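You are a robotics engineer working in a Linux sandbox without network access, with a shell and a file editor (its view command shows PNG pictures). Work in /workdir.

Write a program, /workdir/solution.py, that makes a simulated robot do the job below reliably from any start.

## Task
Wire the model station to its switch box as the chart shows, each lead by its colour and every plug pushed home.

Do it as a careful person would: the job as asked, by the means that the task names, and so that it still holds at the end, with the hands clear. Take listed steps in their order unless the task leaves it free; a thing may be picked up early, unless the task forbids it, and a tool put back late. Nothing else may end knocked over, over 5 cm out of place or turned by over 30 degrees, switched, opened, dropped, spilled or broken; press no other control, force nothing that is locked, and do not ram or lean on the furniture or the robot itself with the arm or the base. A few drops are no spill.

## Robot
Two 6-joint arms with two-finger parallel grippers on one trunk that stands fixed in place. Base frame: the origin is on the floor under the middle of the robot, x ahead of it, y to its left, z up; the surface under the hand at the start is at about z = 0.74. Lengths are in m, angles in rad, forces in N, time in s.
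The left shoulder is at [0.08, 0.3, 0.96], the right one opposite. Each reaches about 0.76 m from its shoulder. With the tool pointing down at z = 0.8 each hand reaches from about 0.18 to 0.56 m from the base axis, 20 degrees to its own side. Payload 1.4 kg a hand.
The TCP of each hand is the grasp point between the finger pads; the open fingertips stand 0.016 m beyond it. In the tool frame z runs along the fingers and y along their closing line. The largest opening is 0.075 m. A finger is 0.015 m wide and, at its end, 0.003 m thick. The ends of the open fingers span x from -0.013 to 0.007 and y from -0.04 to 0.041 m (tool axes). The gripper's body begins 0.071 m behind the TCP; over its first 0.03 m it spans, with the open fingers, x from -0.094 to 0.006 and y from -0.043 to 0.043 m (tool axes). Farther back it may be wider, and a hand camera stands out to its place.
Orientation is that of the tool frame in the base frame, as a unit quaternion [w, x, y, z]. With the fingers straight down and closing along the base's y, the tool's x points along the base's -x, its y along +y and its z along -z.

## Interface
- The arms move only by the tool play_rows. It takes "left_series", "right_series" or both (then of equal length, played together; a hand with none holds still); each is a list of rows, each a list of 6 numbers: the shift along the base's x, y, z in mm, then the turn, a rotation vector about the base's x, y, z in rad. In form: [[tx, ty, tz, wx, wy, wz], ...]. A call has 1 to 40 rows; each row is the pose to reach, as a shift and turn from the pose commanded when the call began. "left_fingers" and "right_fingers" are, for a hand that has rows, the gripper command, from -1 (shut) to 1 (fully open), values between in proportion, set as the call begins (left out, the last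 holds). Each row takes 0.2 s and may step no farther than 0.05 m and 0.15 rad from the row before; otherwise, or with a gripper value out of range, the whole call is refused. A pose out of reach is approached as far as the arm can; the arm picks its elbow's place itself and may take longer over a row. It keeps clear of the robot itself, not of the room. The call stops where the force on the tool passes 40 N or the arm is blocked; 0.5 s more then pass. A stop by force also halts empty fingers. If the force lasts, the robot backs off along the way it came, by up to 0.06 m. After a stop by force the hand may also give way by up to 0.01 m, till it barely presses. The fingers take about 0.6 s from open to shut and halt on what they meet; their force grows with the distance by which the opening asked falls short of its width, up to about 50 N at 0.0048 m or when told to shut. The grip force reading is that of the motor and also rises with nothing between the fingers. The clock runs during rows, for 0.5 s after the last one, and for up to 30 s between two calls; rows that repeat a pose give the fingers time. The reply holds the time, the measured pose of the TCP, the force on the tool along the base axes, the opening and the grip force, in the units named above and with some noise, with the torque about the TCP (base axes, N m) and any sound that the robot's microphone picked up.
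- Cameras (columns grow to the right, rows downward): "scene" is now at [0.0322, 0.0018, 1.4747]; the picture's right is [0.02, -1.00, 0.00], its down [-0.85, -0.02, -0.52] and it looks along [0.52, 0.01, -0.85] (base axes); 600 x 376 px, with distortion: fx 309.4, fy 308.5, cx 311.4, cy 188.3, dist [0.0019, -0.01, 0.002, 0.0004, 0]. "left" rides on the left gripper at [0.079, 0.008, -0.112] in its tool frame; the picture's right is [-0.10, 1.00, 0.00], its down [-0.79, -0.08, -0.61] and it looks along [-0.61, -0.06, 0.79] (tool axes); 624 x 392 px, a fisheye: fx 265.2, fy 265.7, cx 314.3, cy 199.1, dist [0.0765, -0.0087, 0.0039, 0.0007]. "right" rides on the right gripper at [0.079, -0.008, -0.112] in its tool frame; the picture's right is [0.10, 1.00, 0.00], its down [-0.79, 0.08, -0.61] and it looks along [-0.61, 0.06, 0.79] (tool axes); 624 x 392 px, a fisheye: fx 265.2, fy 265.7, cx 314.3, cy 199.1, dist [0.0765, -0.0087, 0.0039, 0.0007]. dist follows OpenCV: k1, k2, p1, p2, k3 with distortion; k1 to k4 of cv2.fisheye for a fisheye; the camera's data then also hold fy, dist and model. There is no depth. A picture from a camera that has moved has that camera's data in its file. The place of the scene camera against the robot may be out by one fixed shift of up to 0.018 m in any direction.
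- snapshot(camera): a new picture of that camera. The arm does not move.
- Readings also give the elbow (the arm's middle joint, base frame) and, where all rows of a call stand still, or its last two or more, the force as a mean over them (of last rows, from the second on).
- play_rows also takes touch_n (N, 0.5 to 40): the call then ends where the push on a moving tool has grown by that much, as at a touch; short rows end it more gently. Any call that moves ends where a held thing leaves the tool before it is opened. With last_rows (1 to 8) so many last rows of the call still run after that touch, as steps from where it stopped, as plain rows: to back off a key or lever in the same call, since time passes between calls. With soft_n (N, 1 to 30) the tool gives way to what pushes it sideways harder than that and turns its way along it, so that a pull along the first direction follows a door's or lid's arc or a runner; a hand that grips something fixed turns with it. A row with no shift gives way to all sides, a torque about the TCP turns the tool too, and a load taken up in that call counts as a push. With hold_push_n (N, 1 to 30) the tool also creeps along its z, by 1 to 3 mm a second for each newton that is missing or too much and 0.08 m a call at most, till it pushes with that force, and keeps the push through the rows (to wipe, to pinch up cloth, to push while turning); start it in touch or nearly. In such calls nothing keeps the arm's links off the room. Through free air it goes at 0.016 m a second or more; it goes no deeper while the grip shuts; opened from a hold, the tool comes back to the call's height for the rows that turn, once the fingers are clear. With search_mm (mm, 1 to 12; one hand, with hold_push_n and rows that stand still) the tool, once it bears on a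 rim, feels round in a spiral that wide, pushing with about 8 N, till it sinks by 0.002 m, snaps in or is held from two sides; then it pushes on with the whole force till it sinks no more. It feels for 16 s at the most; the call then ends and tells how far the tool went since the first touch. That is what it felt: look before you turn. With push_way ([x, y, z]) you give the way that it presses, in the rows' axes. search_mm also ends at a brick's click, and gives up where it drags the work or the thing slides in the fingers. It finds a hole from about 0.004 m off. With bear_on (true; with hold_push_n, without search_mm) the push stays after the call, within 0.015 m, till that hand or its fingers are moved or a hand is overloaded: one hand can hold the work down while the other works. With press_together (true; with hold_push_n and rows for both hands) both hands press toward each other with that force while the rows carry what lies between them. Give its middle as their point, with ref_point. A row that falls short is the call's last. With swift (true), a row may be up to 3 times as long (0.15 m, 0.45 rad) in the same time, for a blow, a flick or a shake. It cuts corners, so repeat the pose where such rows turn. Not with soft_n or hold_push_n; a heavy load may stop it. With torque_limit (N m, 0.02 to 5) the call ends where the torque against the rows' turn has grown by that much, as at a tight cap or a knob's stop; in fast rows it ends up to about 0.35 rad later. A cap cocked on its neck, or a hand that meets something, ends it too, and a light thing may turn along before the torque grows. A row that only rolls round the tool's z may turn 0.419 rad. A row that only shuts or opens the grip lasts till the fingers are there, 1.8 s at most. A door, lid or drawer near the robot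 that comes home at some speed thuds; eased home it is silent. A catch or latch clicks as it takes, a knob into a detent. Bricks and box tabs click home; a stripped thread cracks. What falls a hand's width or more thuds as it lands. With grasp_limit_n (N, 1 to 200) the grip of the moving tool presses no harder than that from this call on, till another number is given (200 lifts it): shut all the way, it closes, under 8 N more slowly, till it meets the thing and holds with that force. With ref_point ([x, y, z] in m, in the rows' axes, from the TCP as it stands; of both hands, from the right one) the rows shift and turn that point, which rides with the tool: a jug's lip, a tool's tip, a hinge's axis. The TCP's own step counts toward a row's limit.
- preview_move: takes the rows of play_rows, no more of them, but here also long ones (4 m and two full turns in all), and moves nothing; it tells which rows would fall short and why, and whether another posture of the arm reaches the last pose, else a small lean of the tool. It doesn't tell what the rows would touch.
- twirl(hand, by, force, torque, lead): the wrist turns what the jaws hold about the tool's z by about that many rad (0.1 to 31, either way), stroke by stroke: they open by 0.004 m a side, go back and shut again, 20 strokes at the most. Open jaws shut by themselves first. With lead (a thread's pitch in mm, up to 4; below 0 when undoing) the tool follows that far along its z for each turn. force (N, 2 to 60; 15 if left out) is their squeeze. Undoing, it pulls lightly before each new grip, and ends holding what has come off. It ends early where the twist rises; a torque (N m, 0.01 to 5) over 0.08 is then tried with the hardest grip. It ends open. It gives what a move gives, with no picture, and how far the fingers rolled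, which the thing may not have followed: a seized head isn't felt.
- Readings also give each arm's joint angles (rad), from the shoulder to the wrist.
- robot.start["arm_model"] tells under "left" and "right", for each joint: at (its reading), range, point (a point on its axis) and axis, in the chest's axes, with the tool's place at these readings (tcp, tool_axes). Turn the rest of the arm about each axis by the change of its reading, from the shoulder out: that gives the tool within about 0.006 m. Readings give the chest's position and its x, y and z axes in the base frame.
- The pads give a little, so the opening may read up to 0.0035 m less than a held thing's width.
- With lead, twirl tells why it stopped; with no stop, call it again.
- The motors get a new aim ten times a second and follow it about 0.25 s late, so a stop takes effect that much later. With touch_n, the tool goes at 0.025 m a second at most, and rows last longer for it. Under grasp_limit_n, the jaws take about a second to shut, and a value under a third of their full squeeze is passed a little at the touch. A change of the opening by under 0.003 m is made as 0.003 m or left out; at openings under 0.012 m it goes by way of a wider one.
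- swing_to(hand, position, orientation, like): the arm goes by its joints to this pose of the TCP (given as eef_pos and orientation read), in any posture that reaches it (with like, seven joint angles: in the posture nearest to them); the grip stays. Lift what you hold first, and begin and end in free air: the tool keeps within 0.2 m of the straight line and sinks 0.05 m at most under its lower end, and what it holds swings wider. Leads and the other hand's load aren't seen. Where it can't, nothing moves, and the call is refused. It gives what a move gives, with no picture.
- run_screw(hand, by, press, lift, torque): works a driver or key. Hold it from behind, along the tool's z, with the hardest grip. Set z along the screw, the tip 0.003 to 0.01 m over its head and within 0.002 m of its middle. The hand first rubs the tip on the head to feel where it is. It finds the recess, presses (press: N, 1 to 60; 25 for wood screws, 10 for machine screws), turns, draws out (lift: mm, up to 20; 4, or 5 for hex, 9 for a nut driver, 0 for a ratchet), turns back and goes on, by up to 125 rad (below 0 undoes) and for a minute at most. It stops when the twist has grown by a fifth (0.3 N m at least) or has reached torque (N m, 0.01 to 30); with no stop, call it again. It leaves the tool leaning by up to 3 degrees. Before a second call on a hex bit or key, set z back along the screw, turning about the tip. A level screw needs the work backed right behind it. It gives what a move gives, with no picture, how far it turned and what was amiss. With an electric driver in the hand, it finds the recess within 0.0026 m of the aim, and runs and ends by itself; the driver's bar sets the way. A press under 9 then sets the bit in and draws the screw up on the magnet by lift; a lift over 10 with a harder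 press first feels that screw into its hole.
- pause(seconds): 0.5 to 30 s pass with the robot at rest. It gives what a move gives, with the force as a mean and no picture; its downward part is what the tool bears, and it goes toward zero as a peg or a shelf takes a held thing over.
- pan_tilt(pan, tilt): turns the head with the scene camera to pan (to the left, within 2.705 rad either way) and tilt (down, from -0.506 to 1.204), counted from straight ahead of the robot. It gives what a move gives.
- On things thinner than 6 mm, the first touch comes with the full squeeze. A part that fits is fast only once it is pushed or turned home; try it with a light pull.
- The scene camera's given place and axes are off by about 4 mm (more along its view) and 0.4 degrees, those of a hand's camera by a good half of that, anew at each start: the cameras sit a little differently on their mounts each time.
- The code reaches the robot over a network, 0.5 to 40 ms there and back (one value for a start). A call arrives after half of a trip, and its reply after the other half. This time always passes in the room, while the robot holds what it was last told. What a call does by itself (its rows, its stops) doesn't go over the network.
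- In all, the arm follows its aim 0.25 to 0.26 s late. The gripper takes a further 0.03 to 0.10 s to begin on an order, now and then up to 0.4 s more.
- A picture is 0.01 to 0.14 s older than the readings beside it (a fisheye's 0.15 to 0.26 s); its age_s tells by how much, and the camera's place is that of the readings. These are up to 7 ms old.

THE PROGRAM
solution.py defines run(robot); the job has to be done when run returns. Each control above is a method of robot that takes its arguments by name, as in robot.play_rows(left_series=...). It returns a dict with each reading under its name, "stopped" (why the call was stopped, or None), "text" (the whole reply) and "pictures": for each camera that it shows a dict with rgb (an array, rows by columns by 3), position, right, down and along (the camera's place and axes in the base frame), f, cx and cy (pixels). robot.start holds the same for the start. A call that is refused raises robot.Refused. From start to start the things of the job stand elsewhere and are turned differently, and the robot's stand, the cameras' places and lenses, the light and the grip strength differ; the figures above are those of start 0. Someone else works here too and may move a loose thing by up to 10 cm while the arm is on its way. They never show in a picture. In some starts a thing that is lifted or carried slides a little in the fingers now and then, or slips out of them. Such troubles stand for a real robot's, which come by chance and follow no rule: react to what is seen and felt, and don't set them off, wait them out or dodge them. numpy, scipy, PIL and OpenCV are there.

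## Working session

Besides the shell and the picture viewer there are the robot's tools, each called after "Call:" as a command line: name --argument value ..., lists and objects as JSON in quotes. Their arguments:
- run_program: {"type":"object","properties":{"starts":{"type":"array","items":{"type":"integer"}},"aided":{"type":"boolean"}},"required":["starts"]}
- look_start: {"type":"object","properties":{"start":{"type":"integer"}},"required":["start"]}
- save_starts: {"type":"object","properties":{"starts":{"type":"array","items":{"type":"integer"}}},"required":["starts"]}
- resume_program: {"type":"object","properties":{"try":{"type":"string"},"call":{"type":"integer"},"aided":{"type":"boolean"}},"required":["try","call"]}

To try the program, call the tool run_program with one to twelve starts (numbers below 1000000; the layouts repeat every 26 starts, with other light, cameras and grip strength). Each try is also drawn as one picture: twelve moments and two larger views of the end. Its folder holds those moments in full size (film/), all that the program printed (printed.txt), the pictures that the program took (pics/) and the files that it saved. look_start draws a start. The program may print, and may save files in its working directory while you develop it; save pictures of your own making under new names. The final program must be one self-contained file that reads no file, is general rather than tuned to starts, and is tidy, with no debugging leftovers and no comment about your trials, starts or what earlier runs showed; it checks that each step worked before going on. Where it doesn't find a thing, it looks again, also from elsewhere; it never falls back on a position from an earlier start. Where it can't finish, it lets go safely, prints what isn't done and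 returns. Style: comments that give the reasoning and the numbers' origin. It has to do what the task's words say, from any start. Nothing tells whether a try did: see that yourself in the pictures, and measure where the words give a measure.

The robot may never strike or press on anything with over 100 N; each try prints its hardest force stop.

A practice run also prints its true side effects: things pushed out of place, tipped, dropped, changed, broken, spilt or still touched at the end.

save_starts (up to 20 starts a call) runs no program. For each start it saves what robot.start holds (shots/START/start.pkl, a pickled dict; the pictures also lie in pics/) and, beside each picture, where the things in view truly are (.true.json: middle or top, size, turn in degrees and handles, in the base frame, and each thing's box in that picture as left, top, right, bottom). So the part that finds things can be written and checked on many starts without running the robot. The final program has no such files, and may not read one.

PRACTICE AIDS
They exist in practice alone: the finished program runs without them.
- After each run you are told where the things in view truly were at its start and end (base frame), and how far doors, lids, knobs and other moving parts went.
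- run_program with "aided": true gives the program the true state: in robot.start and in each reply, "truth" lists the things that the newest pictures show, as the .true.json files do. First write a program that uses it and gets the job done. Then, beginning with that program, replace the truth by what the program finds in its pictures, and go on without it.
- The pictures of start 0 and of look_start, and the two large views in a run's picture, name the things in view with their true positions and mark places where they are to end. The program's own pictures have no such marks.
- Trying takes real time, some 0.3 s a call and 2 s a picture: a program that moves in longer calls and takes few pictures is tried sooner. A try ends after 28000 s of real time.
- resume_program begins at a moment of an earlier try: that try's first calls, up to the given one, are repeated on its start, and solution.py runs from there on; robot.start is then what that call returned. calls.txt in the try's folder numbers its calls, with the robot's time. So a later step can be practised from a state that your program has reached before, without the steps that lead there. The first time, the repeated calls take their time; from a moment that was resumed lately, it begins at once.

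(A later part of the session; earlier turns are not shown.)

```bash
cd /workdir; ls; wc -l src/*; cat b.sh; cat src/a_geom.py src/b_arm.py
```

```text
__pycache__
b.sh
build.sh
cal.pkl
dev.py
devlib.py
dv.py
mont.py
pics
runs
shots
solution.py
src
src_v1
start0
t1.py
t10.py
t11.py
t12.py
t13.py
t14.py
t15.py
t16.py
t17.py
t18.py
t19.py
t2.py
t20.py
t21.py
t22.py
t23.py
t24.py
t25.py
t26.py
t27.py
t28.py
t29.py
t3.py
t30.py
t31.py
t32.py
t33.py
t4.py
t5.py
t6.py
t7.py
t8.py
t9.py
v
   116 src/a_geom.py
   266 src/b_arm.py
   278 src/c_rig.py
    51 src/cam.py
   225 src/d_plug.py
   684 src/e_job.py
    40 src/exp1.py
    34 src/exp2.py
    14 src/exp3.py
    23 src/exp4.py
    20 src/exp5.py
    25 src/exp6.py
    54 src/kin.py
   105 src/units.py
   111 src/x1.py
    24 src/y_dev.py
     5 src/y_dev0.py
    30 src/z_rec.py
  2105 total
#!/bin/bash
./build.sh src/e_job.py "$@" src/y_dev.py src/z_rec.py
import cv2
import numpy as np

TABLE = 0.74
UP = np.array([0.0, 0.0, 1.0])
rad = np.radians


# ---------------------------------------------------------------- geometry

def unit(v):
    v = np.asarray(v, float)
    return v / np.linalg.norm(v, axis=-1, keepdims=True)


def rotm(vector):
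    return cv2.Rodrigues(np.array(vector, float).reshape(3, 1))[0]


def rotv(matrix):
    return cv2.Rodrigues(np.array(matrix, float))[0].ravel()


def squared_up(columns):
    """The rotation nearest to three rounded axes."""
    u, _, vt = np.linalg.svd(np.array(columns, float).T)
    return u @ vt


def wrap(angle):
    return (angle + np.pi) % (2 * np.pi) - np.pi


def heading(yaw, pitch=0.0):
    yaw, pitch = np.broadcast_arrays(yaw, pitch)
    return np.stack([np.cos(yaw) * np.cos(pitch), np.sin(yaw) * np.cos(pitch), np.sin(pitch)], -1)


def tool_axes(yaw, tilt, lean=0.0):
    """Fingers down, tilted toward the heading yaw and then leant about that heading."""
    return rotm([0, 0, yaw]) @ rotm([lean, 0, 0]) @ rotm([0, -tilt, 0]) @ np.diag([-1.0, 1.0, -1.0])


def lattice(origin, across, down, nx, ny):
    return origin + np.arange(nx)[None, :, None] * across + np.arange(ny)[:, None, None] * down


def likeness(a, b):
    """Normalised correlation of two patches."""
    a, b = (x.reshape(-1, x.shape[2] if x.ndim == 3 else 1) for x in (a, b))
    a, b = a - a.mean(0), b - b.mean(0)
    return float((a * b).sum() / np.sqrt((a * a).sum() * (b * b).sum() + 1e-9))


def vertex(three):
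    """Offset of a parabola's top from the middle one of three samples."""
    bend = 2 * three[1] - three[0] - three[2]
    return 0.5 * (three[2] - three[0]) / bend if bend > 1e-9 else 0.0


class View:
    """A picture with its camera model; p and R are the camera's place and axes."""

    def __init__(self, picture):
        self.rgb = np.asarray(picture["rgb"], np.float32)
        # Red and blue are enough to tell gold, white, green and black apart.
        self.tone = np.ascontiguousarray(self.rgb[..., ::2])
        self.given_p = np.array(picture["position"], float)
        self.given_R = squared_up([picture["right"], picture["down"], picture["along"]])
        self.p, self.R = self.given_p, self.given_R
        self.f = np.array([picture["f"], picture.get("fy", picture["f"])])
        self.c = np.array([picture["cx"], picture["cy"]])
        self.k = np.array(picture.get("dist", np.zeros(5)), float)
        self.fisheye = picture.get("model") == "fisheye"
        self.free = np.ones(self.rgb.shape[:2], np.uint8)  # pixels that the robot does not cover
        if self.fisheye:
            rows, cols = np.indices(self.free.shape)
            self.free[np.hypot(cols - self.c[0], rows - self.c[1]) > 1.19 * self.f[0]] = 0  # black beyond the lens
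        self.maps = {}

    def project(self, points):
        x, y, z = np.moveaxis((np.asarray(points, float) - self.p) @ self.R, -1, 0)
        k = self.k
        if self.fisheye:
            r = np.hypot(x, y) + 1e-12
            t = np.minimum(np.arctan2(r, z), 1.6)
            t2 = t * t
            s = t * (1 + t2 * (k[0] + t2 * (k[1] + t2 * (k[2] + t2 * k[3])))) / r
            return np.stack([x * s, y * s], -1) * self.f + self.c
        z = np.maximum(z, 0.6 * np.hypot(x, y) + 1e-9)  # the lens model folds back far outside the picture
        x, y = x / z, y / z
        r2 = x * x + y * y
        s = 1 + r2 * (k[0] + r2 * (k[1] + r2 * k[4]))
        return np.stack([x * s + 2 * k[2] * x * y + k[3] * (r2 + 2 * x * x),
                         y * s + k[2] * (r2 + 2 * y * y) + 2 * k[3] * x * y], -1) * self.f + self.c

    @staticmethod
    def pick(image, uv):
        uv = np.asarray(uv, np.float32)
        grid = uv.reshape(-1, uv.shape[-2] if uv.ndim > 2 else 1, 2)
        values = cv2.remap(image, grid, None, cv2.INTER_LINEAR)
        return values.reshape(uv.shape[:-1] + image.shape[2:])

    def sample(self, image, points):
        return self.pick(image, self.project(points))

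    def sees(self, points):
        return self.sample(self.free, points) > 0

    def cover(self, corners, margin):
        """Marks the outline of a convex solid, grown by margin pixels, as hidden."""
        hull = cv2.convexHull(np.round(self.project(corners)).astype(np.int32))
        cv2.fillConvexPoly(self.free, hull, 0)
        if margin:
            cv2.polylines(self.free, [hull], True, 0, 2 * margin)


# ---------------------------------------------------------------- arms

JOINTS = [0, 1, 3, 4, 5, 6]  # the model's third joint is a dummy
# N m/rad: the slope of the torque reading over the lag behind the command, pressing on a fixed thing.
STIFFNESS = np.array([80.0, 80.0, 80.0, 10.0, 10.0, 10.0])
# rad per N m that the joints bend beyond their motors: what the readings move while a plug stands in its socket.
BENDING = np.array([0.0018, 0.0004, 0.0003, 0.004, 0.004, 0.0])
# Corners of one finger in the tool frame: x, thickness, z (measured in side views).
FINGER = np.array([[0.0065, 0.002, 0.015], [-0.004, 0.002, 0.015], [0.007, 0.007, -0.008],
                   [-0.021, 0.007, -0.008], [0.008, 0.030, -0.058], [-0.064, 0.030, -0.058]])


class Setback(Exception):
    """A step did not work; the job goes on by looking again."""


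class Chain:
    """Kinematics of one arm."""

    def __init__(self, model, chest):
        self.at = np.array(model["at"])[JOINTS]
        self.low, self.high = np.array(model["range"])[JOINTS].T
        self.points = np.array(model["point"])[JOINTS] + chest
        self.axes = unit(np.array(model["axis"])[JOINTS])
        self.tcp = np.array(model["tcp"]) + chest
        self.tool = squared_up(model["tool_axes"])
        self.hand = np.linalg.norm(self.tcp - self.points[3])  # from the wrist to the TCP

    def frames(self, q):
        """The tool's place and axes, and a point on and the direction of each joint's axis."""
        R, t, points, axes = np.eye(3), np.zeros(3), [], []
        for point, axis, angle in zip(self.points, self.axes, q - self.at):
            points.append(R @ point + t)
            axes.append(R @ axis)
            R = R @ rotm(axis * angle)
            t = points[-1] - R @ point
        return R @ self.tcp + t, R @ self.tool, np.array(points), np.array(axes)

    def pose(self, q):
        return self.frames(q)[:2]

    def jacobian(self, q, at):
        _, _, points, axes = self.frames(q)
        return np.vstack([np.cross(axes, at - points).T, axes.T])

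    def weight_torques(self, q):
        """Gravity's torque on each joint, for a rough guess of the links' masses (kg)."""
        p, R, points, axes = self.frames(q)
        links = [(1.0, points[1:3].mean(0)), (0.9, points[2:4].mean(0)), (0.4, points[3:5].mean(0)),
                 (0.4, points[5]), (0.7, p - 0.12 * R[:, 2])]
        torques = np.zeros(6)
        for n, (mass, middle) in enumerate(links, 2):
            torques[:n] += (np.cross(middle - points[:n], -9.8 * mass * UP) * axes[:n]).sum(1)
        return torques

    def solve(self, p, R, q=None):
        """Joint angles for a tool pose, elbow up, whatever the joints' limits; None if out of reach."""
        if np.linalg.norm(p - self.hand * R[:, 2] - self.points[0]) > 0.6:  # far beyond upper arm and forearm
            return None
        if q is None:
            swing = np.arctan2(*(p - self.hand * R[:, 2] - self.points[0])[1::-1])
            roll = wrap(np.arctan2(-R[0, 1], R[1, 1]) - swing)
            q = np.array([swing * self.axes[0, 2], 0.6, 1.4, 0.6, 1.57, -roll * self.axes[0, 2]])
        for _ in range(25):
            at, turned, points, axes = self.frames(q)
            miss = np.r_[p - at, 0.2 * rotv(R @ turned.T)]  # 0.2 m, the hand's length, weighs turn against shift
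            if np.abs(miss).max() < 3e-5:
                return q
            J = np.vstack([np.cross(axes, at - points).T, 0.2 * axes.T])
            step = np.linalg.solve(J.T @ J + 2e-5 * np.eye(6), J.T @ miss)
            q = q + step * min(1.0, 0.5 / np.abs(step).max())
            q[2] = max(q[2], 0.05)
        return None

    def room(self, q):
        """rad left to the nearest joint limit; an elbow under 0.3 rad counts as stretched out."""
        return min((q - self.low).min(), (self.high - q).min(), q[2] - 0.3)


class Arm:
    """Moves one arm in terms of where its hand truly is."""

    # Unknowns per arm and their spread: joint zeros (rad), sag (rad per N m), camera mount (m, rad).
    MEAN = np.r_[np.zeros(6), 0, 0.002, 0, 0.009, 0.006, 0, np.zeros(6)]
    SPREAD = np.r_[[0.03] * 6, 1e-5, 0.002, 0.002, 0.01, 0.01, 0.01, [0.0025] * 3, [0.004] * 3]

    def __init__(self, robot, side):
        self.robot, self.side = robot, side
        self.sign = 1 if side == "left" else -1
        self.chain = Chain(robot.start["arm_model"][side], np.array(robot.start["chest position"]))
        self.errors = self.MEAN.copy()
        self.rest = (np.zeros(3), np.eye(3))  # what the newest picture showed beyond the model
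        self.read(robot.start)
        self.command = self.q.copy()
        self.lead = np.zeros(6)  # by which the command makes up for friction
        self.bend = np.zeros(6)  # of the joints under the present push
        self.sounds = ""

    def read(self, reply):
        w, *xyz = unit(reply[self.side + "_orientation"])
        R = rotm(unit(xyz) * 2 * np.arctan2(np.linalg.norm(xyz), w))
        # The pose reads finer than the joint angles do.
        rough = np.array(reply[self.side + "_joint angles"])[JOINTS]
        fine = self.chain.solve(np.array(reply[self.side + "_eef_pos"]), R, rough)
        self.q = rough if fine is None else fine
        self.gap = reply[self.side + "_finger_gap"]
        self.force = np.array(reply[self.side + "_force"])
        self.reply = reply

    def offsets(self, q):
        return self.errors[:6] + self.errors[6:12] * self.chain.weight_torques(q)

    def pose(self, q=None):
        q = self.q - self.bend if q is None else q
        p, R = self.chain.pose(q + self.offsets(q))
        shift, turn = self.rest
        return turn @ p + shift, turn @ R

    def angles(self, p, R, near=None):
        """Motor angles that truly bring the tool to this pose, or None."""
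        shift, turn = self.rest
        q = self.chain.solve(turn.T @ (p - shift), turn.T @ R, near)
        return None if q is None else q - self.offsets(q - self.errors[:6])

    def room(self, p, R):
        q = self.angles(p, R)
        return -1.0 if q is None else self.chain.room(q)

    def torques(self, q, force, at):
        """What the joints must give for the hand to exert just this force at a point."""
        return self.chain.jacobian(q, at)[:3].T @ force

    def play(self, commands, opening=None, step=0.04, hold=1, **options):
        """Runs the joints through these commands, step m a row at most. False if the robot stopped it."""
        path, last = [], self.command
        for q in commands:
            n = 1
            while True:
                qs = [last + (q - last) * k / n for k in range(n + 1)]
                poses = [self.chain.pose(x) for x in qs]
                # 0.13 rad leaves a margin to the 0.15 rad that a row may turn.
                excess = max(max(np.linalg.norm(b[0] - a[0]) / step, np.linalg.norm(rotv(b[1] @ a[1].T)) / 0.13)
                             for a, b in zip(poses, poses[1:]))
                if excess <= 1:
                    break
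                n = int(np.ceil(n * excess))
            path += list(zip(qs[1:], poses[1:]))
            last = q
        path += path[-1:] * hold
        if opening is not None:
            options[self.side + "_fingers"] = float(np.clip(2 * opening / 0.075 - 1, -1, 1))
        while path:
            p0, R0 = self.chain.pose(self.command)
            # Rotation vectors stay unambiguous while a call turns by well under half a turn.
            count = next((k for k, (_, (_, R)) in enumerate(path[:40]) if np.trace(R @ R0.T) < -0.5), 40)
            part, path = path[:count], path[count:]
            rows = [np.r_[1000 * (p - p0), rotv(R @ R0.T)].round(5).tolist() for _, (p, R) in part]
            self.read(self.robot.play_rows(**{self.side + "_series": rows}, **options))
            self.sounds += "".join(self.reply["text"].partition("heard")[2].splitlines()[:1])
            TRACE(self, part[-1][0])
            if self.reply["stopped"] or "out of reach" in self.reply["text"]:
                self.command, self.bend = self.q.copy(), np.zeros(6)
                return False
            self.command = part[-1][0]
        return True

    def move(self, commands, **options):
        """A move through free air, which nothing should stop or hold back."""
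        self.bend = np.zeros(6)
        if not self.play(commands, **options):
            raise Setback("the arm was stopped")
        self.lead = np.clip(0.7 * (self.command - self.q), -0.02, 0.02)

    def lag(self):
        return np.linalg.norm(self.chain.pose(self.command)[0] - self.chain.pose(self.q)[0])

    def grip(self, opening):
        self.play([self.command], opening=opening, hold=5)  # 1.2 s: the fingers may begin 0.5 s late

    def path(self, poses):
        """Commands that lead through tool poses on straight lines."""
        p0, R0 = self.pose()
        q, commands = self.q, []
        for p, R in poses:
            end = self.angles(p, R)
            if end is None:
                raise Setback("out of reach")
            n = int(np.ceil(np.linalg.norm(p - p0) / 0.04))
            start, turn = q, rotv(R @ R0.T)
            for k in np.arange(1, n) / n:
                # The turn follows the joints, so that the wrist goes round the way it can.
                between = start + (end - start) * k
                q = self.angles(p0 + (p - p0) * k, self.pose(between)[1], between)
                commands.append(between if q is None or self.chain.room(q) < 0 else q)
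            commands.append(end)
            q, p0, R0 = end, p, R
        return commands

    def go(self, poses, **options):
        self.move(self.path(poses), **options)

    def near(self, p, R):
        q = self.angles(p, R, self.q)
        if q is None:
            raise Setback("out of reach")
        return q

    def step(self, p, R):
        """A small move. Friction stops the joints short, so the command learns to lead by most of what is missed."""
        goal, lead = self.near(p, R), self.lead
        self.move([goal + lead], step=0.012)
        self.lead = np.clip(lead + 0.7 * (goal - self.q), -0.02, 0.02)

    def settle(self, p, R, within=0.0008):
        for _ in range(5):
            self.step(p, R)
            if np.linalg.norm(self.pose()[0] - p) < within:
                break

    def press(self, p, R, force, at):
        """Builds up a force, acting at the tool's point at, in a pose that is already in touch.

        Commanding the tool deeper would fold the soft wrist; each joint is given just its own share instead.
        """
        q = self.near(p, R)
        torques = self.torques(q, force, p + R @ at)
        self.bend = BENDING * torques
        return self.play([q + self.lead + torques / STIFFNESS + self.bend], step=0.008, hold=2)

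    def fingers(self, pose=None, gap=None):
        """The corners of both fingers in the base frame."""
        p, R = pose or self.pose()
        half = (self.gap if gap is None else gap) / 2
        corners = np.vstack([FINGER * [1, 0, 1], FINGER]) + [0, half, 0]
        return [(corners * [1, s, 1]) @ R.T + p for s in (1, -1)]

    def place(self, view):
        """Puts a picture's camera where the model of the arm's errors says it is."""
        p0, R0 = self.chain.pose(self.q)
        p, R = self.pose()
        view.p = p + R @ (R0.T @ (view.given_p - p0) + self.errors[12:15])
        view.R = R @ rotm(self.errors[15:]) @ R0.T @ view.given_R

    def pin(self, view):
        """The reverse: takes the hand to be where a tracked picture says."""
        p, R = view.p, view.R
        self.rest = (np.zeros(3), np.eye(3))
        self.place(view)
        turn = R @ view.R.T
        self.rest = (p - turn @ view.p, turn)
        view.p, view.R = p, R

    def sensitivity(self, view):
        """Shift and turn of the camera for a change in each unknown."""
        J = self.chain.jacobian(self.q + self.offsets(self.q), view.p)
        return np.hstack([J, J * self.chain.weight_torques(self.q), np.kron(np.eye(2), self.pose()[1])])

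    def snapshot(self):
        view = View(self.robot.snapshot(camera=self.side)["pictures"][self.side])
        self.place(view)
        for finger in self.fingers():
            view.cover(finger, 2)
        view.free[int(0.74 * len(view.free)):] = 0  # the gripper's body fills the bottom of the picture
        return view
```

```bash
cd /workdir; cat src/e_job.py | head -520
```

```text
# ---------------------------------------------------------------- the job

# The chart: each lead's socket on the box and on the station, counted from the left and from 0.
WIRING = {"red": (0, 1), "yellow": (1, 0), "green": (2, 4), "blue": (3, 2), "orange": (4, 6), "black": (5, 3),
          "purple": (6, 5)}
TILT = rad(35)  # more would put the hand's camera on the table, less the fingers' sloping front on the socket
PAD = np.array([0.001, 0.0, 0.011])  # the middle of the pads at a lying plug's height, in the tool frame
CORD = 0.27  # m from a plug's tail to its twin's
# Where a plug can be held: place ahead of its nose, and radius there. Pin and cord serve to draw it out of a heap.
PARTS = {"body": (-BODY / 2, RADIUS), "pin": (0.009, 0.002), "cord": (-BODY - CONE - 0.005, 0.002)}
WIDE, NARROW = 0.008, 0.0045  # room to each side between the open fingers; a plug is placed to about 2 mm
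RELAY = 6  # what it costs to lay a plug down and take it again; a fair grip costs under 1


class Grip:
    """How a hand takes a plug: its tilt, its lean, its heading against the plug's, and by which part."""

    def __init__(self, arm, tilt, lean=0.0, skew=0.0, part="body", margin=WIDE):
        self.arm, self.tilt, self.lean, self.skew, self.part, self.margin = arm, tilt, lean, skew, part, margin
        self.reversed = abs(skew) > np.pi / 2
        # A skewed plug needs more room between the fingers.
        self.opening = 2 * (PARTS[part][1] + margin) + 0.02 * abs(np.sin(skew))

    def pose(self, plug):
        """With the pads around the part and the lowest fingertip on what the plug lies on."""
        R = tool_axes(plug.yaw + self.skew, self.tilt, self.lean)
        p = plug.at(PARTS[self.part][0]) - R @ PAD
        p[2] += plug.middle[2] - RADIUS - np.vstack(self.arm.fingers((p, R), self.opening))[:, 2].min()
        return p, R

    def held(self):
        """The plug in the tool frame, if it is taken by its body as meant."""
        axis = np.array([-np.cos(self.tilt), 0, np.sin(self.tilt)])
        return Plug(PAD + axis * BODY / 2, axis)


def crowding(view, plug, part, margin):
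    """The cost of what lies where the fingers would land and sweep: about 12 for a cord right across."""
    along, radius = PARTS[part]
    across = np.linspace(radius + 0.003, radius + margin + 0.004, 6)
    points = (plug.at(along + np.linspace(-0.009, 0.007, 9))[:, None]
              + np.r_[across, -across][:, None] * unit(np.cross(UP, plug.axis)))
    # Seen at a slant, the plug itself covers some of these places.
    beside = np.abs((points - plug.nose) @ unit(np.cross(plug.axis, plug.middle - view.p))) > radius + 0.0025
    share = np.where(view.sees(points) & beside, view.sample(view.clutter, points), 0.03).mean()
    return float(np.clip(60 * (share - 0.015), 0, 12))


class Socket:
    """A held plug before its socket; places are those of the pin's tip: depth behind the face, aside, higher."""

    def __init__(self, arm, held, target, R):
        self.arm, self.held, self.target, self.R = arm, held, target, R
        side = unit(np.cross(UP, target.axis))
        self.axes = np.array([target.axis, side, UP])

    def pose(self, depth, aside=0.0, higher=0.0, nod=0.0):
        R = rotm(nod * self.axes[1]) @ self.R
        return self.target.nose + np.array([depth, aside, higher]) @ self.axes - R @ self.held.at(PIN), R

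    def tip(self):
        return self.axes @ (self.held.moved(*self.arm.pose()).at(PIN) - self.target.nose)

    def press(self, force, *place):
        if not self.arm.press(*self.pose(*place), force * self.target.axis, self.held.at(PIN)):
            raise Setback("the arm was stopped")
        if np.abs(self.tip() - place[:3]).max() > 0.012:
            self.arm.step(*self.pose(-0.01, *place[1:3]))
            raise Setback("the plug does not meet the face where it should")


class Job:
    def __init__(self, robot):
        self.robot = robot
        self.arms = [Arm(robot, "left"), Arm(robot, "right")]
        self.rig = Rig(self.arms)
        self.units = (self.rig.box, self.rig.station)
        self.seated = set()  # of (colour, 0 for the box or 1 for the station)
        self.loose = {colour: [] for colour in WIRING}  # where free plugs were last seen
        self.lost_at = {}  # where to begin looking for a plug that is not in that list
        self.failures = []  # of (place, part) where a grip came to nothing
        self.handled = 0  # counts the times that leads were moved, after which what was seen is stale
        self.tints, self.parked = {}, set()
        self.ground = lattice(np.array([0.1, -0.75, TABLE]), np.array([0.003, 0, 0]), np.array([0, 0.003, 0]), 250, 500)
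        self.litter = np.full(self.ground.shape[:2], 0.5, np.float32)  # 0 is bare table, 1 anything else

    def home(self, colour, end):
        """The plug as it sits when it is pushed home."""
        return Plug(self.units[end].socket(WIRING[colour][end]), heading(self.units[end].pose[2]))

    def open_ends(self, colour):
        return [end for end in (0, 1) if (colour, end) not in self.seated]

    def anchor(self, colour):
        """Where the cord is held by a plug that is already home, or None."""
        return next((self.home(colour, end).at(-BODY - CONE) for end in (0, 1) if (colour, end) in self.seated), None)

    # ------------------------------------------------------------ moving

    def clearance(self, arm, p, R, gap=0.028):
        """How near the hand comes to anything but the table under its fingertips."""
        fingers = np.vstack(arm.fingers((p, R), gap))
        fingers = np.vstack([fingers, (fingers + np.roll(fingers, 2, 0)) / 2])
        body = np.array([[x, y, z] for x in (-0.094, 0.006) for y in (-0.043, 0, 0.043) for z in (-0.071, -0.11)])
        camera = np.array([[0.079, 0.008 * arm.sign, -0.112], [0.04, 0, -0.12]])
        points = np.vstack([fingers, np.vstack([body, camera]) @ R.T + p])
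        radius = np.r_[np.zeros(len(points) - 2), 0.027, 0.027]
        gaps = [self.rig.distance(points) - radius, (points[:, 2] - TABLE - radius)[len(fingers):]]
        for place in self.seated:
            line = self.home(*place).at(-np.linspace(0, BODY + CONE, 5))
            gaps.append(np.linalg.norm(points[:, None] - line, axis=-1).min(1) - radius - RADIUS)
        return min(gap.min() for gap in gaps)

    def park(self, arm):
        """Out to its own side, where it hides nothing and leaves the other arm room."""
        if arm not in self.parked:
            self.travel(arm, np.array([0.27, 0.45 * arm.sign, 1.0]), tool_axes(0, 0))
            self.parked.add(arm)

    def route(self, arm, p, R, over, via):
        """Up, across at the lowest height that clears the rig, and down."""
        arm.rest = (np.zeros(3), np.eye(3))
        p0, R0 = arm.pose()
        goal = arm.angles(p, R)
        if goal is None:
            raise Setback("out of reach")
        stops = via + [p]
        for height in TABLE + np.arange(over, 0.28, 0.03):
            poses = [(np.r_[at[:2], max(at[2], height)], arm.pose(arm.q + (goal - arm.q) * k / (len(stops) - 1))[1])
                     for k, at in enumerate(stops)]
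            poses = [(p0 + 0.02 * UP, R0)] * bool(p0[2] < height - 0.03) + poses
            commands = arm.path([pose for pose in poses if arm.room(*pose) > 0] + [(p, R)])
            # Only the way across is checked: both ends were chosen with the clearance that they can have.
            if all(self.clearance(arm, *pose) > 0.015 for pose in map(arm.pose, commands)
                   if min(np.linalg.norm((pose[0] - end)[:2]) for end in (p0, p)) > 0.015):
                break
        return commands

    def travel(self, arm, p, R, **options):
        other = self.arms[arm is self.arms[0]]
        if arm in self.parked and other not in self.parked:
            self.park(other)
        self.parked.discard(arm)
        arm.move(self.route(arm, p, R, 0.09, [arm.pose()[0]]), hold=2, **options)

    def carry(self, grip, colour, p, R, over):
        """Travels with a plug, a few centimetres at a time, so that a slip or a snag is noticed at once."""
        arm, anchor = grip.arm, self.anchor(colour)
        via = [arm.pose()[0]]
        if anchor is not None and np.linalg.norm(anchor - via[0]) > CORD - 0.06:
            via[0] = via[0] + 0.03 * unit(anchor - via[0])  # a stretched cord leaves no length for rising
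        start, end = self.rig.box.local(via[0]), self.rig.box.local(p)
        if start[0] > -0.04 and abs(start[1]) > 0.17 and abs(end[1]) < abs(start[1]) - 0.05 and end[0] < 0:
            via.append(self.rig.box.world([-0.09, start[1], 0.05]))  # keeps what trails off the box's corner
        trail = [arm.command] * 2
        for command in self.route(arm, p, R, over, via):
            arm.move([command], hold=0, step=0.03)
            self.lost_at[colour] = arm.pose()[0]
            self.check_grip(grip)
            # Free, the hand rests up to 12 mm off its command; 22 mm is a pull of about 8 N.
            if arm.lag() > 0.022:
                arm.move(trail[:-3:-1], step=0.02)
                raise Setback("the cord is caught")
            trail.append(command)

    # ------------------------------------------------------------ seeing

    def look(self, arm, learn=True):
        view = arm.snapshot()
        view.tracked = self.rig.track(arm, view, learn=learn)
        tint = table_colour(view, self.rig)
        self.tints[arm] = self.tints[arm] if tint is None else tint
        even_out(view, self.tints[arm])
        SEEN(self, arm, view)
        return view

    def calibrate(self):
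        """Finds the rig with the head, then shows it to each hand's camera from several sides."""
        for arm in self.arms:
            arm.go([(np.array([0.27, 0.45 * arm.sign, 1.0]), tool_axes(0, 0))], opening=0.028)
            self.parked.add(arm)
        for pan, tilt in ((0, 1.0), (0, 0.85), (0.25, 1.0), (-0.25, 1.0)):
            self.robot.pan_tilt(pan=pan, tilt=tilt)
            pose, score = self.rig.locate(View(self.robot.snapshot(camera="scene")["pictures"]["scene"]))
            NOTE("rig", pose, score)
            if score > 0.6:
                break
        else:
            raise Setback("the station is not in sight")
        self.rig.set(pose)
        # Places against the box and the hand's heading and tilt; the first ones show both rows of sockets whole.
        stands = [(-0.02, 0.02, 0.15, 0, 33), (-0.04, 0.10, 0.12, -15, 33), (-0.05, 0.0, 0.09, 0, 35),
                  (0.02, 0.08, 0.10, 10, 33), (0.02, 0.17, 0.13, -45, 25), (-0.06, 0.2, 0.11, -50, 15)]
        for arm in self.arms:
            good = 0
            for x, y, z, yaw, tilt in stands * 2:
                p, R = self.rig.box.world([x, y * arm.sign, z]), tool_axes(rad(yaw * arm.sign), rad(tilt))
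                if good < len(stands) and arm.room(p, R) > 0.05:
                    self.travel(arm, p, R)
                    view = arm.snapshot()
                    if (self.rig.track if good else self.rig.lock)(arm, view):
                        good += 1
                        self.rig.gather(view)
                        tint = table_colour(view, self.rig)
                        self.tints[arm] = self.tints.get(arm) if tint is None else tint
                    NOTE("cal", arm.side, good, getattr(view, "fit", None))
            if good < 3:
                raise Setback(f"the {arm.side} camera does not find the sockets")
        self.rig.learn()

    def in_sight(self, view, points, steepness, distance):
        rays = view.p - points
        length = np.linalg.norm(rays, axis=-1)
        return ((rays[..., 2] > np.sin(rad(steepness)) * length) & (length < distance) & view.sees(points)
                & ~self.rig.hides(view, points))

    def spot(self, view, colours, around, size):
        """Brings the list of free plugs up to date from a picture of the table around a point."""
        cell = 0.002
        points = lattice(np.r_[around[:2] - size / 2, LYING], np.array([cell, 0, 0]), np.array([0, cell, 0]),
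                         *[int(size / cell)] * 2)
        # Flatter than 25 degrees or farther than 0.4 m, a plug is too few pixels to judge.
        useful = self.in_sight(view, points, 25, 0.4)

        def judged(plug):
            """Seen well enough to trust what lies beside it, or that it is gone."""
            off = np.abs(plug.middle - around)[:2].max()
            ends = plug.at(np.array([0.004, -BODY - 0.004]))
            return off < 0.03 or off < size / 2 - 0.02 and self.in_sight(view, ends, 48, 0.35).all()

        for colour in colours:
            anchor, plugs = self.anchor(colour), []
            for plug in spot_plugs(view, colour, points, useful):
                # A plug in a socket looks like one that lies behind it on the table.
                plugged = any(plug.axis @ home.axis > 0.97
                              and np.linalg.norm(np.cross(plug.middle - view.p, unit(home.middle - view.p))) < 0.014
                              for home in (self.home(colour, 0), self.home(colour, 1)))
                on_rig = self.rig.hides(view, plug.at(np.linspace(-BODY, 0, 3))).any()
                if not plugged and not on_rig and (anchor is None or np.linalg.norm(plug.middle - anchor) < CORD + 0.06):
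                    plug.crowding = {(part, margin): crowding(view, plug, part, margin)
                                     for part in PARTS for margin in (WIDE, NARROW)}
                    plug.seen = self.handled if judged(plug) else -1
                    plugs.append(plug)
            NOTE("spot", colour, [(plug.middle, round(np.degrees(plug.yaw)), round(plug.score, 2), plug.seen, round(plug.crowding["body", WIDE], 1)) for plug in plugs])
            old = [plug for plug in self.loose[colour] if not judged(plug)]
            self.loose[colour] = []
            for plug in sorted(plugs + old, key=lambda plug: (plug.seen < self.handled, plug in old, -plug.score)):
                if all(np.linalg.norm(plug.middle - other.middle) > 0.011 + 0.008 * (plug.seen != other.seen)
                       for other in self.loose[colour]):
                    self.loose[colour].append(plug)
            del self.loose[colour][3:]

    def litter_at(self, points):
        return float(View.pick(self.litter, (points - self.ground[0, 0])[..., :2] / 0.003).mean())

    def overlook(self, spot, turn=0):
        """A picture from above a point with the nearer hand, whose heading can be turned to see round a cord."""
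        arms = sorted(self.arms, key=lambda arm: -arm.sign * spot[1] - 0.1 * (arm not in self.parked))
        for tilt in rad([0, 12, 25, 38]):
            for arm in arms:
                for yaw in rad((np.array([-20, 10, -50]) - turn) * arm.sign):
                    R = tool_axes(yaw, tilt)
                    # The part of the picture that the fingers leave free lies about 15 degrees ahead of the tool.
                    p = spot - 0.24 * heading(yaw, tilt + rad(15 - 90)) - R @ [0.079, 0, -0.112]
                    if arm.room(p, R) > 0.05 and self.clearance(arm, p, R, 0.075) > 0.02:
                        self.travel(arm, p, R, opening=0.075)
                        return self.look(arm)
        return None

    def survey(self, spot, turn=0):
        """Notes the free plugs and the bare table around a point."""
        view = self.overlook(np.r_[spot[:2], LYING], turn)
        if view:
            seen = self.in_sight(view, self.ground, 35, 0.4)
            self.litter[seen] = view.sample(cv2.dilate(view.clutter, np.ones((3, 3))), self.ground[seen])
            self.spot(view, [colour for colour in WIRING if self.open_ends(colour)], spot, 0.5)

    def search(self, colour=None, turn=0):
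        """Goes over the table: all of it, or from where a lead was lost until it is found."""
        spots = [self.rig.box.world([x, y, 0]) for x, y in
                 [(-0.12, -0.2), (-0.1, -0.33), (0.03, -0.3), (0.17, -0.32), (0.07, -0.1), (-0.11, 0.0), (0.07, 0.1),
                  (0.17, 0.32), (0.03, 0.3), (-0.1, 0.33), (-0.12, 0.2)]]
        if colour:
            near, anchor = self.lost_at.get(colour, self.home(colour, 0).nose), self.anchor(colour)
            spots = [near] + sorted((spot for spot in spots if anchor is None or np.linalg.norm(spot - anchor) < CORD + 0.12),
                                    key=lambda spot: np.linalg.norm(spot - near))
        for spot in spots:
            self.survey(spot, turn)
            if colour and any(plug.score > 0.6 for plug in self.loose[colour]):
                break

    def standing_out(self, view, colour, end):
        """How far a plug stands out of its socket in a picture; None if it does not show there."""
        home = self.home(colour, end)
        if not view or not view.sees(home.at(-np.linspace(0, BODY + CONE, 5))).all():
            return None
        plug = fit_plug([view], colour, Plug(home.at(-0.003), home.axis), (0.004, 0.0008, 1e-4, 0.03, 1e-3))
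        NOTE("inspect", colour, end, (home.nose - plug.nose) * 1000, plug.score, view.tracked)
        return float((home.nose - plug.nose) @ home.axis) if plug.score > 0.4 else None

    # ------------------------------------------------------------ planning

    def socket_axes(self, arm, held, target):
        """Tool axes that line a held plug up with its socket and leave the arm room to push; None if there are none."""
        for lean in rad([0, 10, -10, 20, -20]):
            R = tool_axes(target.yaw, TILT, lean)
            R = rotm(np.cross(R @ held.axis, target.axis)) @ R
            q = arm.angles(target.nose - R @ held.nose, R)
            # With the elbow bent by less than 0.75 rad, the arm is too near its full reach to be led finely.
            if q is not None and q[2] > 0.75 and arm.chain.room(
                    q + arm.torques(q, 24 * target.axis, target.nose) / STIFFNESS) > 0.03:
                return R
        return None

    def choose_grip(self, plug, target, limit=40):
        """The cheapest grip that an arm can take: (cost, grip, whether the plug can go straight into the target)."""
        options = []
        for arm in self.arms:
            for tilt, tilt_cost in ((35, 0), (31, 0.4), (40, 0.5), (20, 0.2), (5, 0.4)):
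                serves = bool(target and tilt > 30 and self.socket_axes(arm, Grip(arm, rad(tilt)).held(), target) is not None)
                for part, margin in plug.crowding or [("body", WIDE)]:
                    cost = (tilt_cost + plug.crowding.get((part, margin), 0) + 0.7 * (margin == NARROW)
                            + (part != "body") * (1 + tilt / 30) - 0.3 * (arm.sign * plug.nose[1] > 0)
                            + sum(1 + 2 * (part == failed) for place, failed in self.failures
                                  if np.linalg.norm(place - plug.middle) < 0.015))
                    for back in (0, 180):
                        direct = serves and part == "body" and not back
                        options += [(cost + RELAY * (not direct) + (lean / 12) ** 2 + (skew / 22) ** 2 * WIDE / margin,
                                     direct, arm, tilt, lean, skew + back, part, margin)
                                    for lean in (0, 10, -10, 20, -20) for skew in range(-60, 61, 10)]
        reaches = {}
        for cost, direct, arm, *angles, part, margin in sorted(options, key=lambda option: option[0]):
            if cost > limit:
                break
            key = (arm, *angles, part)
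            if reaches.get(key, True):
                grip = Grip(arm, *wrap(rad(angles)), part, margin)
                p, R = grip.pose(plug)
                reaches[key] = arm.room(p, R) > 0.06 and arm.room(p + 0.03 * UP, R) > 0.02
                if reaches[key] and self.clearance(arm, p, R, grip.opening) > 0.003:
                    return cost, grip, direct
        return 99, None, False

    def in_the_way(self, colour, plug):
        """Whether a plug lies where its twin and the cord would cover it once that is in the box."""
        x, y, _ = self.rig.box.local(plug.middle) - self.rig.box.local(self.home(colour, 0).nose)
        return -0.16 < x < 0 and abs(y) < 0.07

    def plan(self, colour, plug):
        """(cost, grip, direct) for handling this plug next."""
        ends = self.open_ends(colour)
        twins = [other for other in self.loose[colour] if other is not plug]
        blocked = len(ends) == 2 and any(self.in_the_way(colour, twin) for twin in twins[:1])
        key = (ends[0], blocked, len(self.failures))
        if key not in plug.plans:
            plug.plans[key] = self.choose_grip(plug, None if blocked else self.home(colour, ends[0]))
        cost, grip, direct = plug.plans[key]
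        x, y, _ = self.rig.box.local(plug.middle)
        # Wired cords hang in loops before the box. So leads that lie there go first, then the inner sockets.
        cost += 0.25 * abs(WIRING[colour][0] - 3) - 2 * (x < 0 and abs(y) < 0.22) - 4 * (len(ends) == 1)
        return cost + 8 * max(0.7 - plug.score, 0) + 0.3 * bool(grip and grip.arm in self.parked), grip, direct

    # ------------------------------------------------------------ handling

    def pick(self, colour, plug, grip):
        """Takes a plug off the table and returns its pose in the tool frame."""
        arm, planned = grip.arm, plug
        p, R = grip.pose(plug)
        height = next(h for h in (0.09, 0.07, 0.05, 0.03) if h < 0.04 or arm.room(p + h * UP, R) > 0.02)
        self.travel(arm, p + height * UP, R, opening=max(grip.opening, 0.028))
        first = self.look(arm)
        # Someone may have moved it by 0.1 m meanwhile.
        self.spot(first, [colour], plug.middle, 0.28)
        self.lost_at[colour] = plug.middle
        plug = min(self.loose[colour], key=lambda new: np.linalg.norm(new.middle - planned.middle), default=None)
        if plug is None or np.linalg.norm(plug.middle - planned.middle) > 0.02 or plug.axis @ planned.axis < 0.95:
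            raise Setback("the plug is not where it was")
        if plug.crowding[grip.part, grip.margin] > planned.crowding[grip.part, grip.margin] + 4:
            raise Setback("something lies beside the plug")
        self.loose[colour].remove(plug)
        p, R = grip.pose(plug)
        arm.go([(p + 0.024 * UP, R)], hold=2, step=0.025, opening=grip.opening)
        # The second, flatter view also tells the plug's height.
        plug = fit_plug([first, self.look(arm)], colour, plug, (0.002, 0.002, 0.001, 0.05, 1e-3), (0.02, 0.02, 0.004, 0.3, 1e-3))
        NOTE("plug", plug.middle, plug.axis, plug.score, self.truth(colour))
        if plug.score < 0.3:
            raise Setback("the plug is not where it was")
        p, R = grip.pose(plug)
        for height in (0.02, 0.017, 0.014, 0.009, 0.004, 0):
            arm.step(p + height * UP, R)
        arm.press(p, R, -3 * UP, PAD)
        NOTE("down", (arm.pose()[0] - p) * 1000, arm.force)
        self.handled += 1
        arm.grip(0)
        p, R = arm.pose()
        # The pads turn the plug square to themselves.
        axis = unit(np.cross(R[:, 1], UP))
        axis *= np.sign(axis @ plug.axis)
        held = Plug(plug.middle + axis * BODY / 2, axis).seen_from(p, R)
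        held.nose[1] = 0
        self.check_grip(grip)
        arm.go([(p + 0.025 * UP, R)], step=0.015)
        self.check_grip(grip)
        NOTE("held", held.nose, held.axis, arm.gap)
        return held

    @staticmethod
    def check_grip(grip):
        # The 12 mm body reads 10.8 mm in the soft pads; its tail or a cord reads far less, a cord beside it more.
        least, most = (0.0097, 0.0122) if grip.part == "body" else (0.001, 0.0122)
        if not least < grip.arm.gap < most:
            raise Setback(f"the fingers do not hold the plug by its {grip.part} ({grip.arm.gap} m)")

    def let_go(self, arm):
        """Opens the fingers a little and lifts them straight off."""
        arm.grip(max(0.022, arm.gap + 0.008))
        p, R = arm.pose()
        rise = next((h for h in (0.04, 0.02) if arm.room(p + h * UP, R) > 0), 0.0)
        arm.go([(p + rise * UP - (0.04 - rise) * R[:, 2], R)], step=0.02)

    def lay_down(self, grip, colour):
        """Lays the held plug on bare table, in front of the box or beside it, where a better grip can be taken."""
        arm, anchor, ends = grip.arm, self.anchor(colour), self.open_ends(colour)
        target, here = self.home(colour, ends[0]), arm.pose()[0]
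        upright = Grip(arm, grip.tilt, 0, np.pi * grip.reversed, grip.part)
        options = []
        # The top reaches 0.13 m or more before the box.
        for x in np.arange(-0.1, 0.07, 0.02):
            for y in np.arange(-0.36, 0.37, 0.03):
                for yaw in rad(np.arange(-120, 121, 30)):
                    plug = Plug(self.rig.box.world([x, y, RADIUS]) + heading(yaw) * BODY / 2, heading(yaw))
                    line = plug.at(np.arange(-0.048, 0.025, 0.006))
                    if self.rig.distance(line).min() > 0.02 and (
                            anchor is None or np.linalg.norm(plug.at(-BODY - CONE) - anchor) < CORD - 0.07):
                        litter = self.litter_at(line[:, None] + np.arange(-0.024, 0.025, 0.004)[:, None] * heading(yaw + np.pi / 2))
                        options.append((30 * litter + 3 * np.linalg.norm(plug.nose - here) + 0.4 * abs(yaw)
                                        + 3 * np.linalg.norm(plug.nose - target.nose) + 3 * self.in_the_way(colour, plug)
                                        + sum(np.linalg.norm(place - plug.middle) < 0.04 for place, _ in self.failures), plug))
        possible = []
        for cost, plug in sorted(options, key=lambda option: option[0]):
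            if possible and (cost > min(option[0] for option in possible) or len(possible) > 150):
                break
            p, R = upright.pose(plug)
            if min(arm.room(p, R), arm.room(p + 0.06 * UP, R)) > 0.05 and self.clearance(arm, p, R) > 0.01:
                possible.append((cost + min(self.choose_grip(plug, target, 2.5)[0] + 0.3, 12), plug, p, R))
        if not possible:
            raise Setback("no place to lay the plug down")
        cost, plug, p, R = min(possible, key=lambda option: option[0])
        NOTE("lay", plug.middle, np.degrees(plug.yaw), cost)
        self.carry(grip, colour, p + 0.02 * UP, R, 0.06)
        self.look(arm)
        for height in (0.012, 0.005, 0):
            arm.step(p + height * UP, R)
        self.let_go(arm)
        self.lost_at[colour] = plug.middle

    def set_down(self, arm):
        """The last resort with something in the fingers: lowers it as far as there is room, and lets go."""
        p, R = arm.pose()
        if arm.gap > 0.001:
            for drop in np.arange(p[2] - TABLE - 0.02, 0, -0.01):
                if all(arm.room(p - h * UP, R) > 0 and self.clearance(arm, p - h * UP, R) > 0.006 for h in (drop, drop / 2)):
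                    arm.go([(p - drop * UP, R)], step=0.02)
                    break
        self.let_go(arm)

    def feel_plug(self, socket, aside):
        """Learns where the held plug's pin truly is, by a touch on the face beside the socket and a picture."""
        arm, target = socket.arm, socket.target
        for depth in (-0.014, -0.008, -0.003, 0.002):
            arm.step(*socket.pose(depth, aside))
        socket.press(5, 0.002, aside, 0)
        NOTE("touch", socket.tip() * 1000, arm.force)
        rest = arm.rest
        view = self.look(arm, learn=False)
        seen = find_nose(view, socket.held.moved(*arm.pose()), 0.006)
        # The picture gives the nose's direction; the touch puts it one pin's length before the face.
        ray = seen.nose - view.p
        seen.nose = view.p + ray * ((target.at(-PIN) - view.p) @ target.axis) / (ray @ target.axis)
        NOTE("nose", socket.held.nose, seen.seen_from(*arm.pose()).nose, seen.score, view.tracked, self.truth(socket.colour))
        socket.held, arm.rest = seen.seen_from(*arm.pose()), rest
        HELD(self, arm, view, socket.colour, socket.held, "touch")
        face = socket.tip()[0]
        arm.go([socket.pose(-0.01, aside)], step=0.008)
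        return face

    def find_hole(self, grip, socket, face):
        """Pokes where the hole most likely is, ruling out each place where the pin meets the face."""
        arm = socket.arm
        places = np.stack(np.meshgrid(*[np.arange(-0.006, 0.0061, 0.0005)] * 2), -1)
        # The pin is placed to about 1.3 mm, now and then worse, and less well in height.
        spread = ((places / [0.0011, 0.0015]) ** 2).sum(-1)
        belief = np.exp(-spread / 2) + 0.05 * np.exp(-spread / 12)
        for poke in range(10):
            aim = places.reshape(-1, 2)[cv2.GaussianBlur(belief, (0, 0), 2).argmax()]
            for depth in (-0.008, -0.0065, -0.005):
                arm.step(*socket.pose(depth, *aim))
            self.check_grip(grip)
            if not poke:
                HELD(self, arm, self.look(arm), socket.colour, socket.held, "aim")
            for depth in (-0.004, -0.0028, -0.0016, -0.0004):
                arm.step(*socket.pose(depth, *aim))
            lead, landed = arm.lead, socket.tip()
            arm.step(*socket.pose(0.0015, *aim))
            arm.lead = lead
            socket.press(5, 0.002, *aim)
            first = socket.tip()
            if socket.tip()[0] > face + 0.001:
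                socket.press(8, socket.tip()[0] + 0.002, *socket.tip()[1:])
            NOTE("poke", aim * 1000, landed * 1000, first * 1000, socket.tip() * 1000, face * 1000, arm.force)
            if socket.tip()[0] > face + 0.004:
                return
            # The hole's funnel would have caught the pin within 1.4 mm.
            belief *= 1 - 0.9 * np.exp(-(np.linalg.norm(places - landed[1:], axis=-1) / 0.0014) ** 4)
            arm.go([socket.pose(-0.012, *aim)], step=0.008)
        raise Setback("the pin does not find the hole")

    def take_hold(self, arm, target, depth):
```

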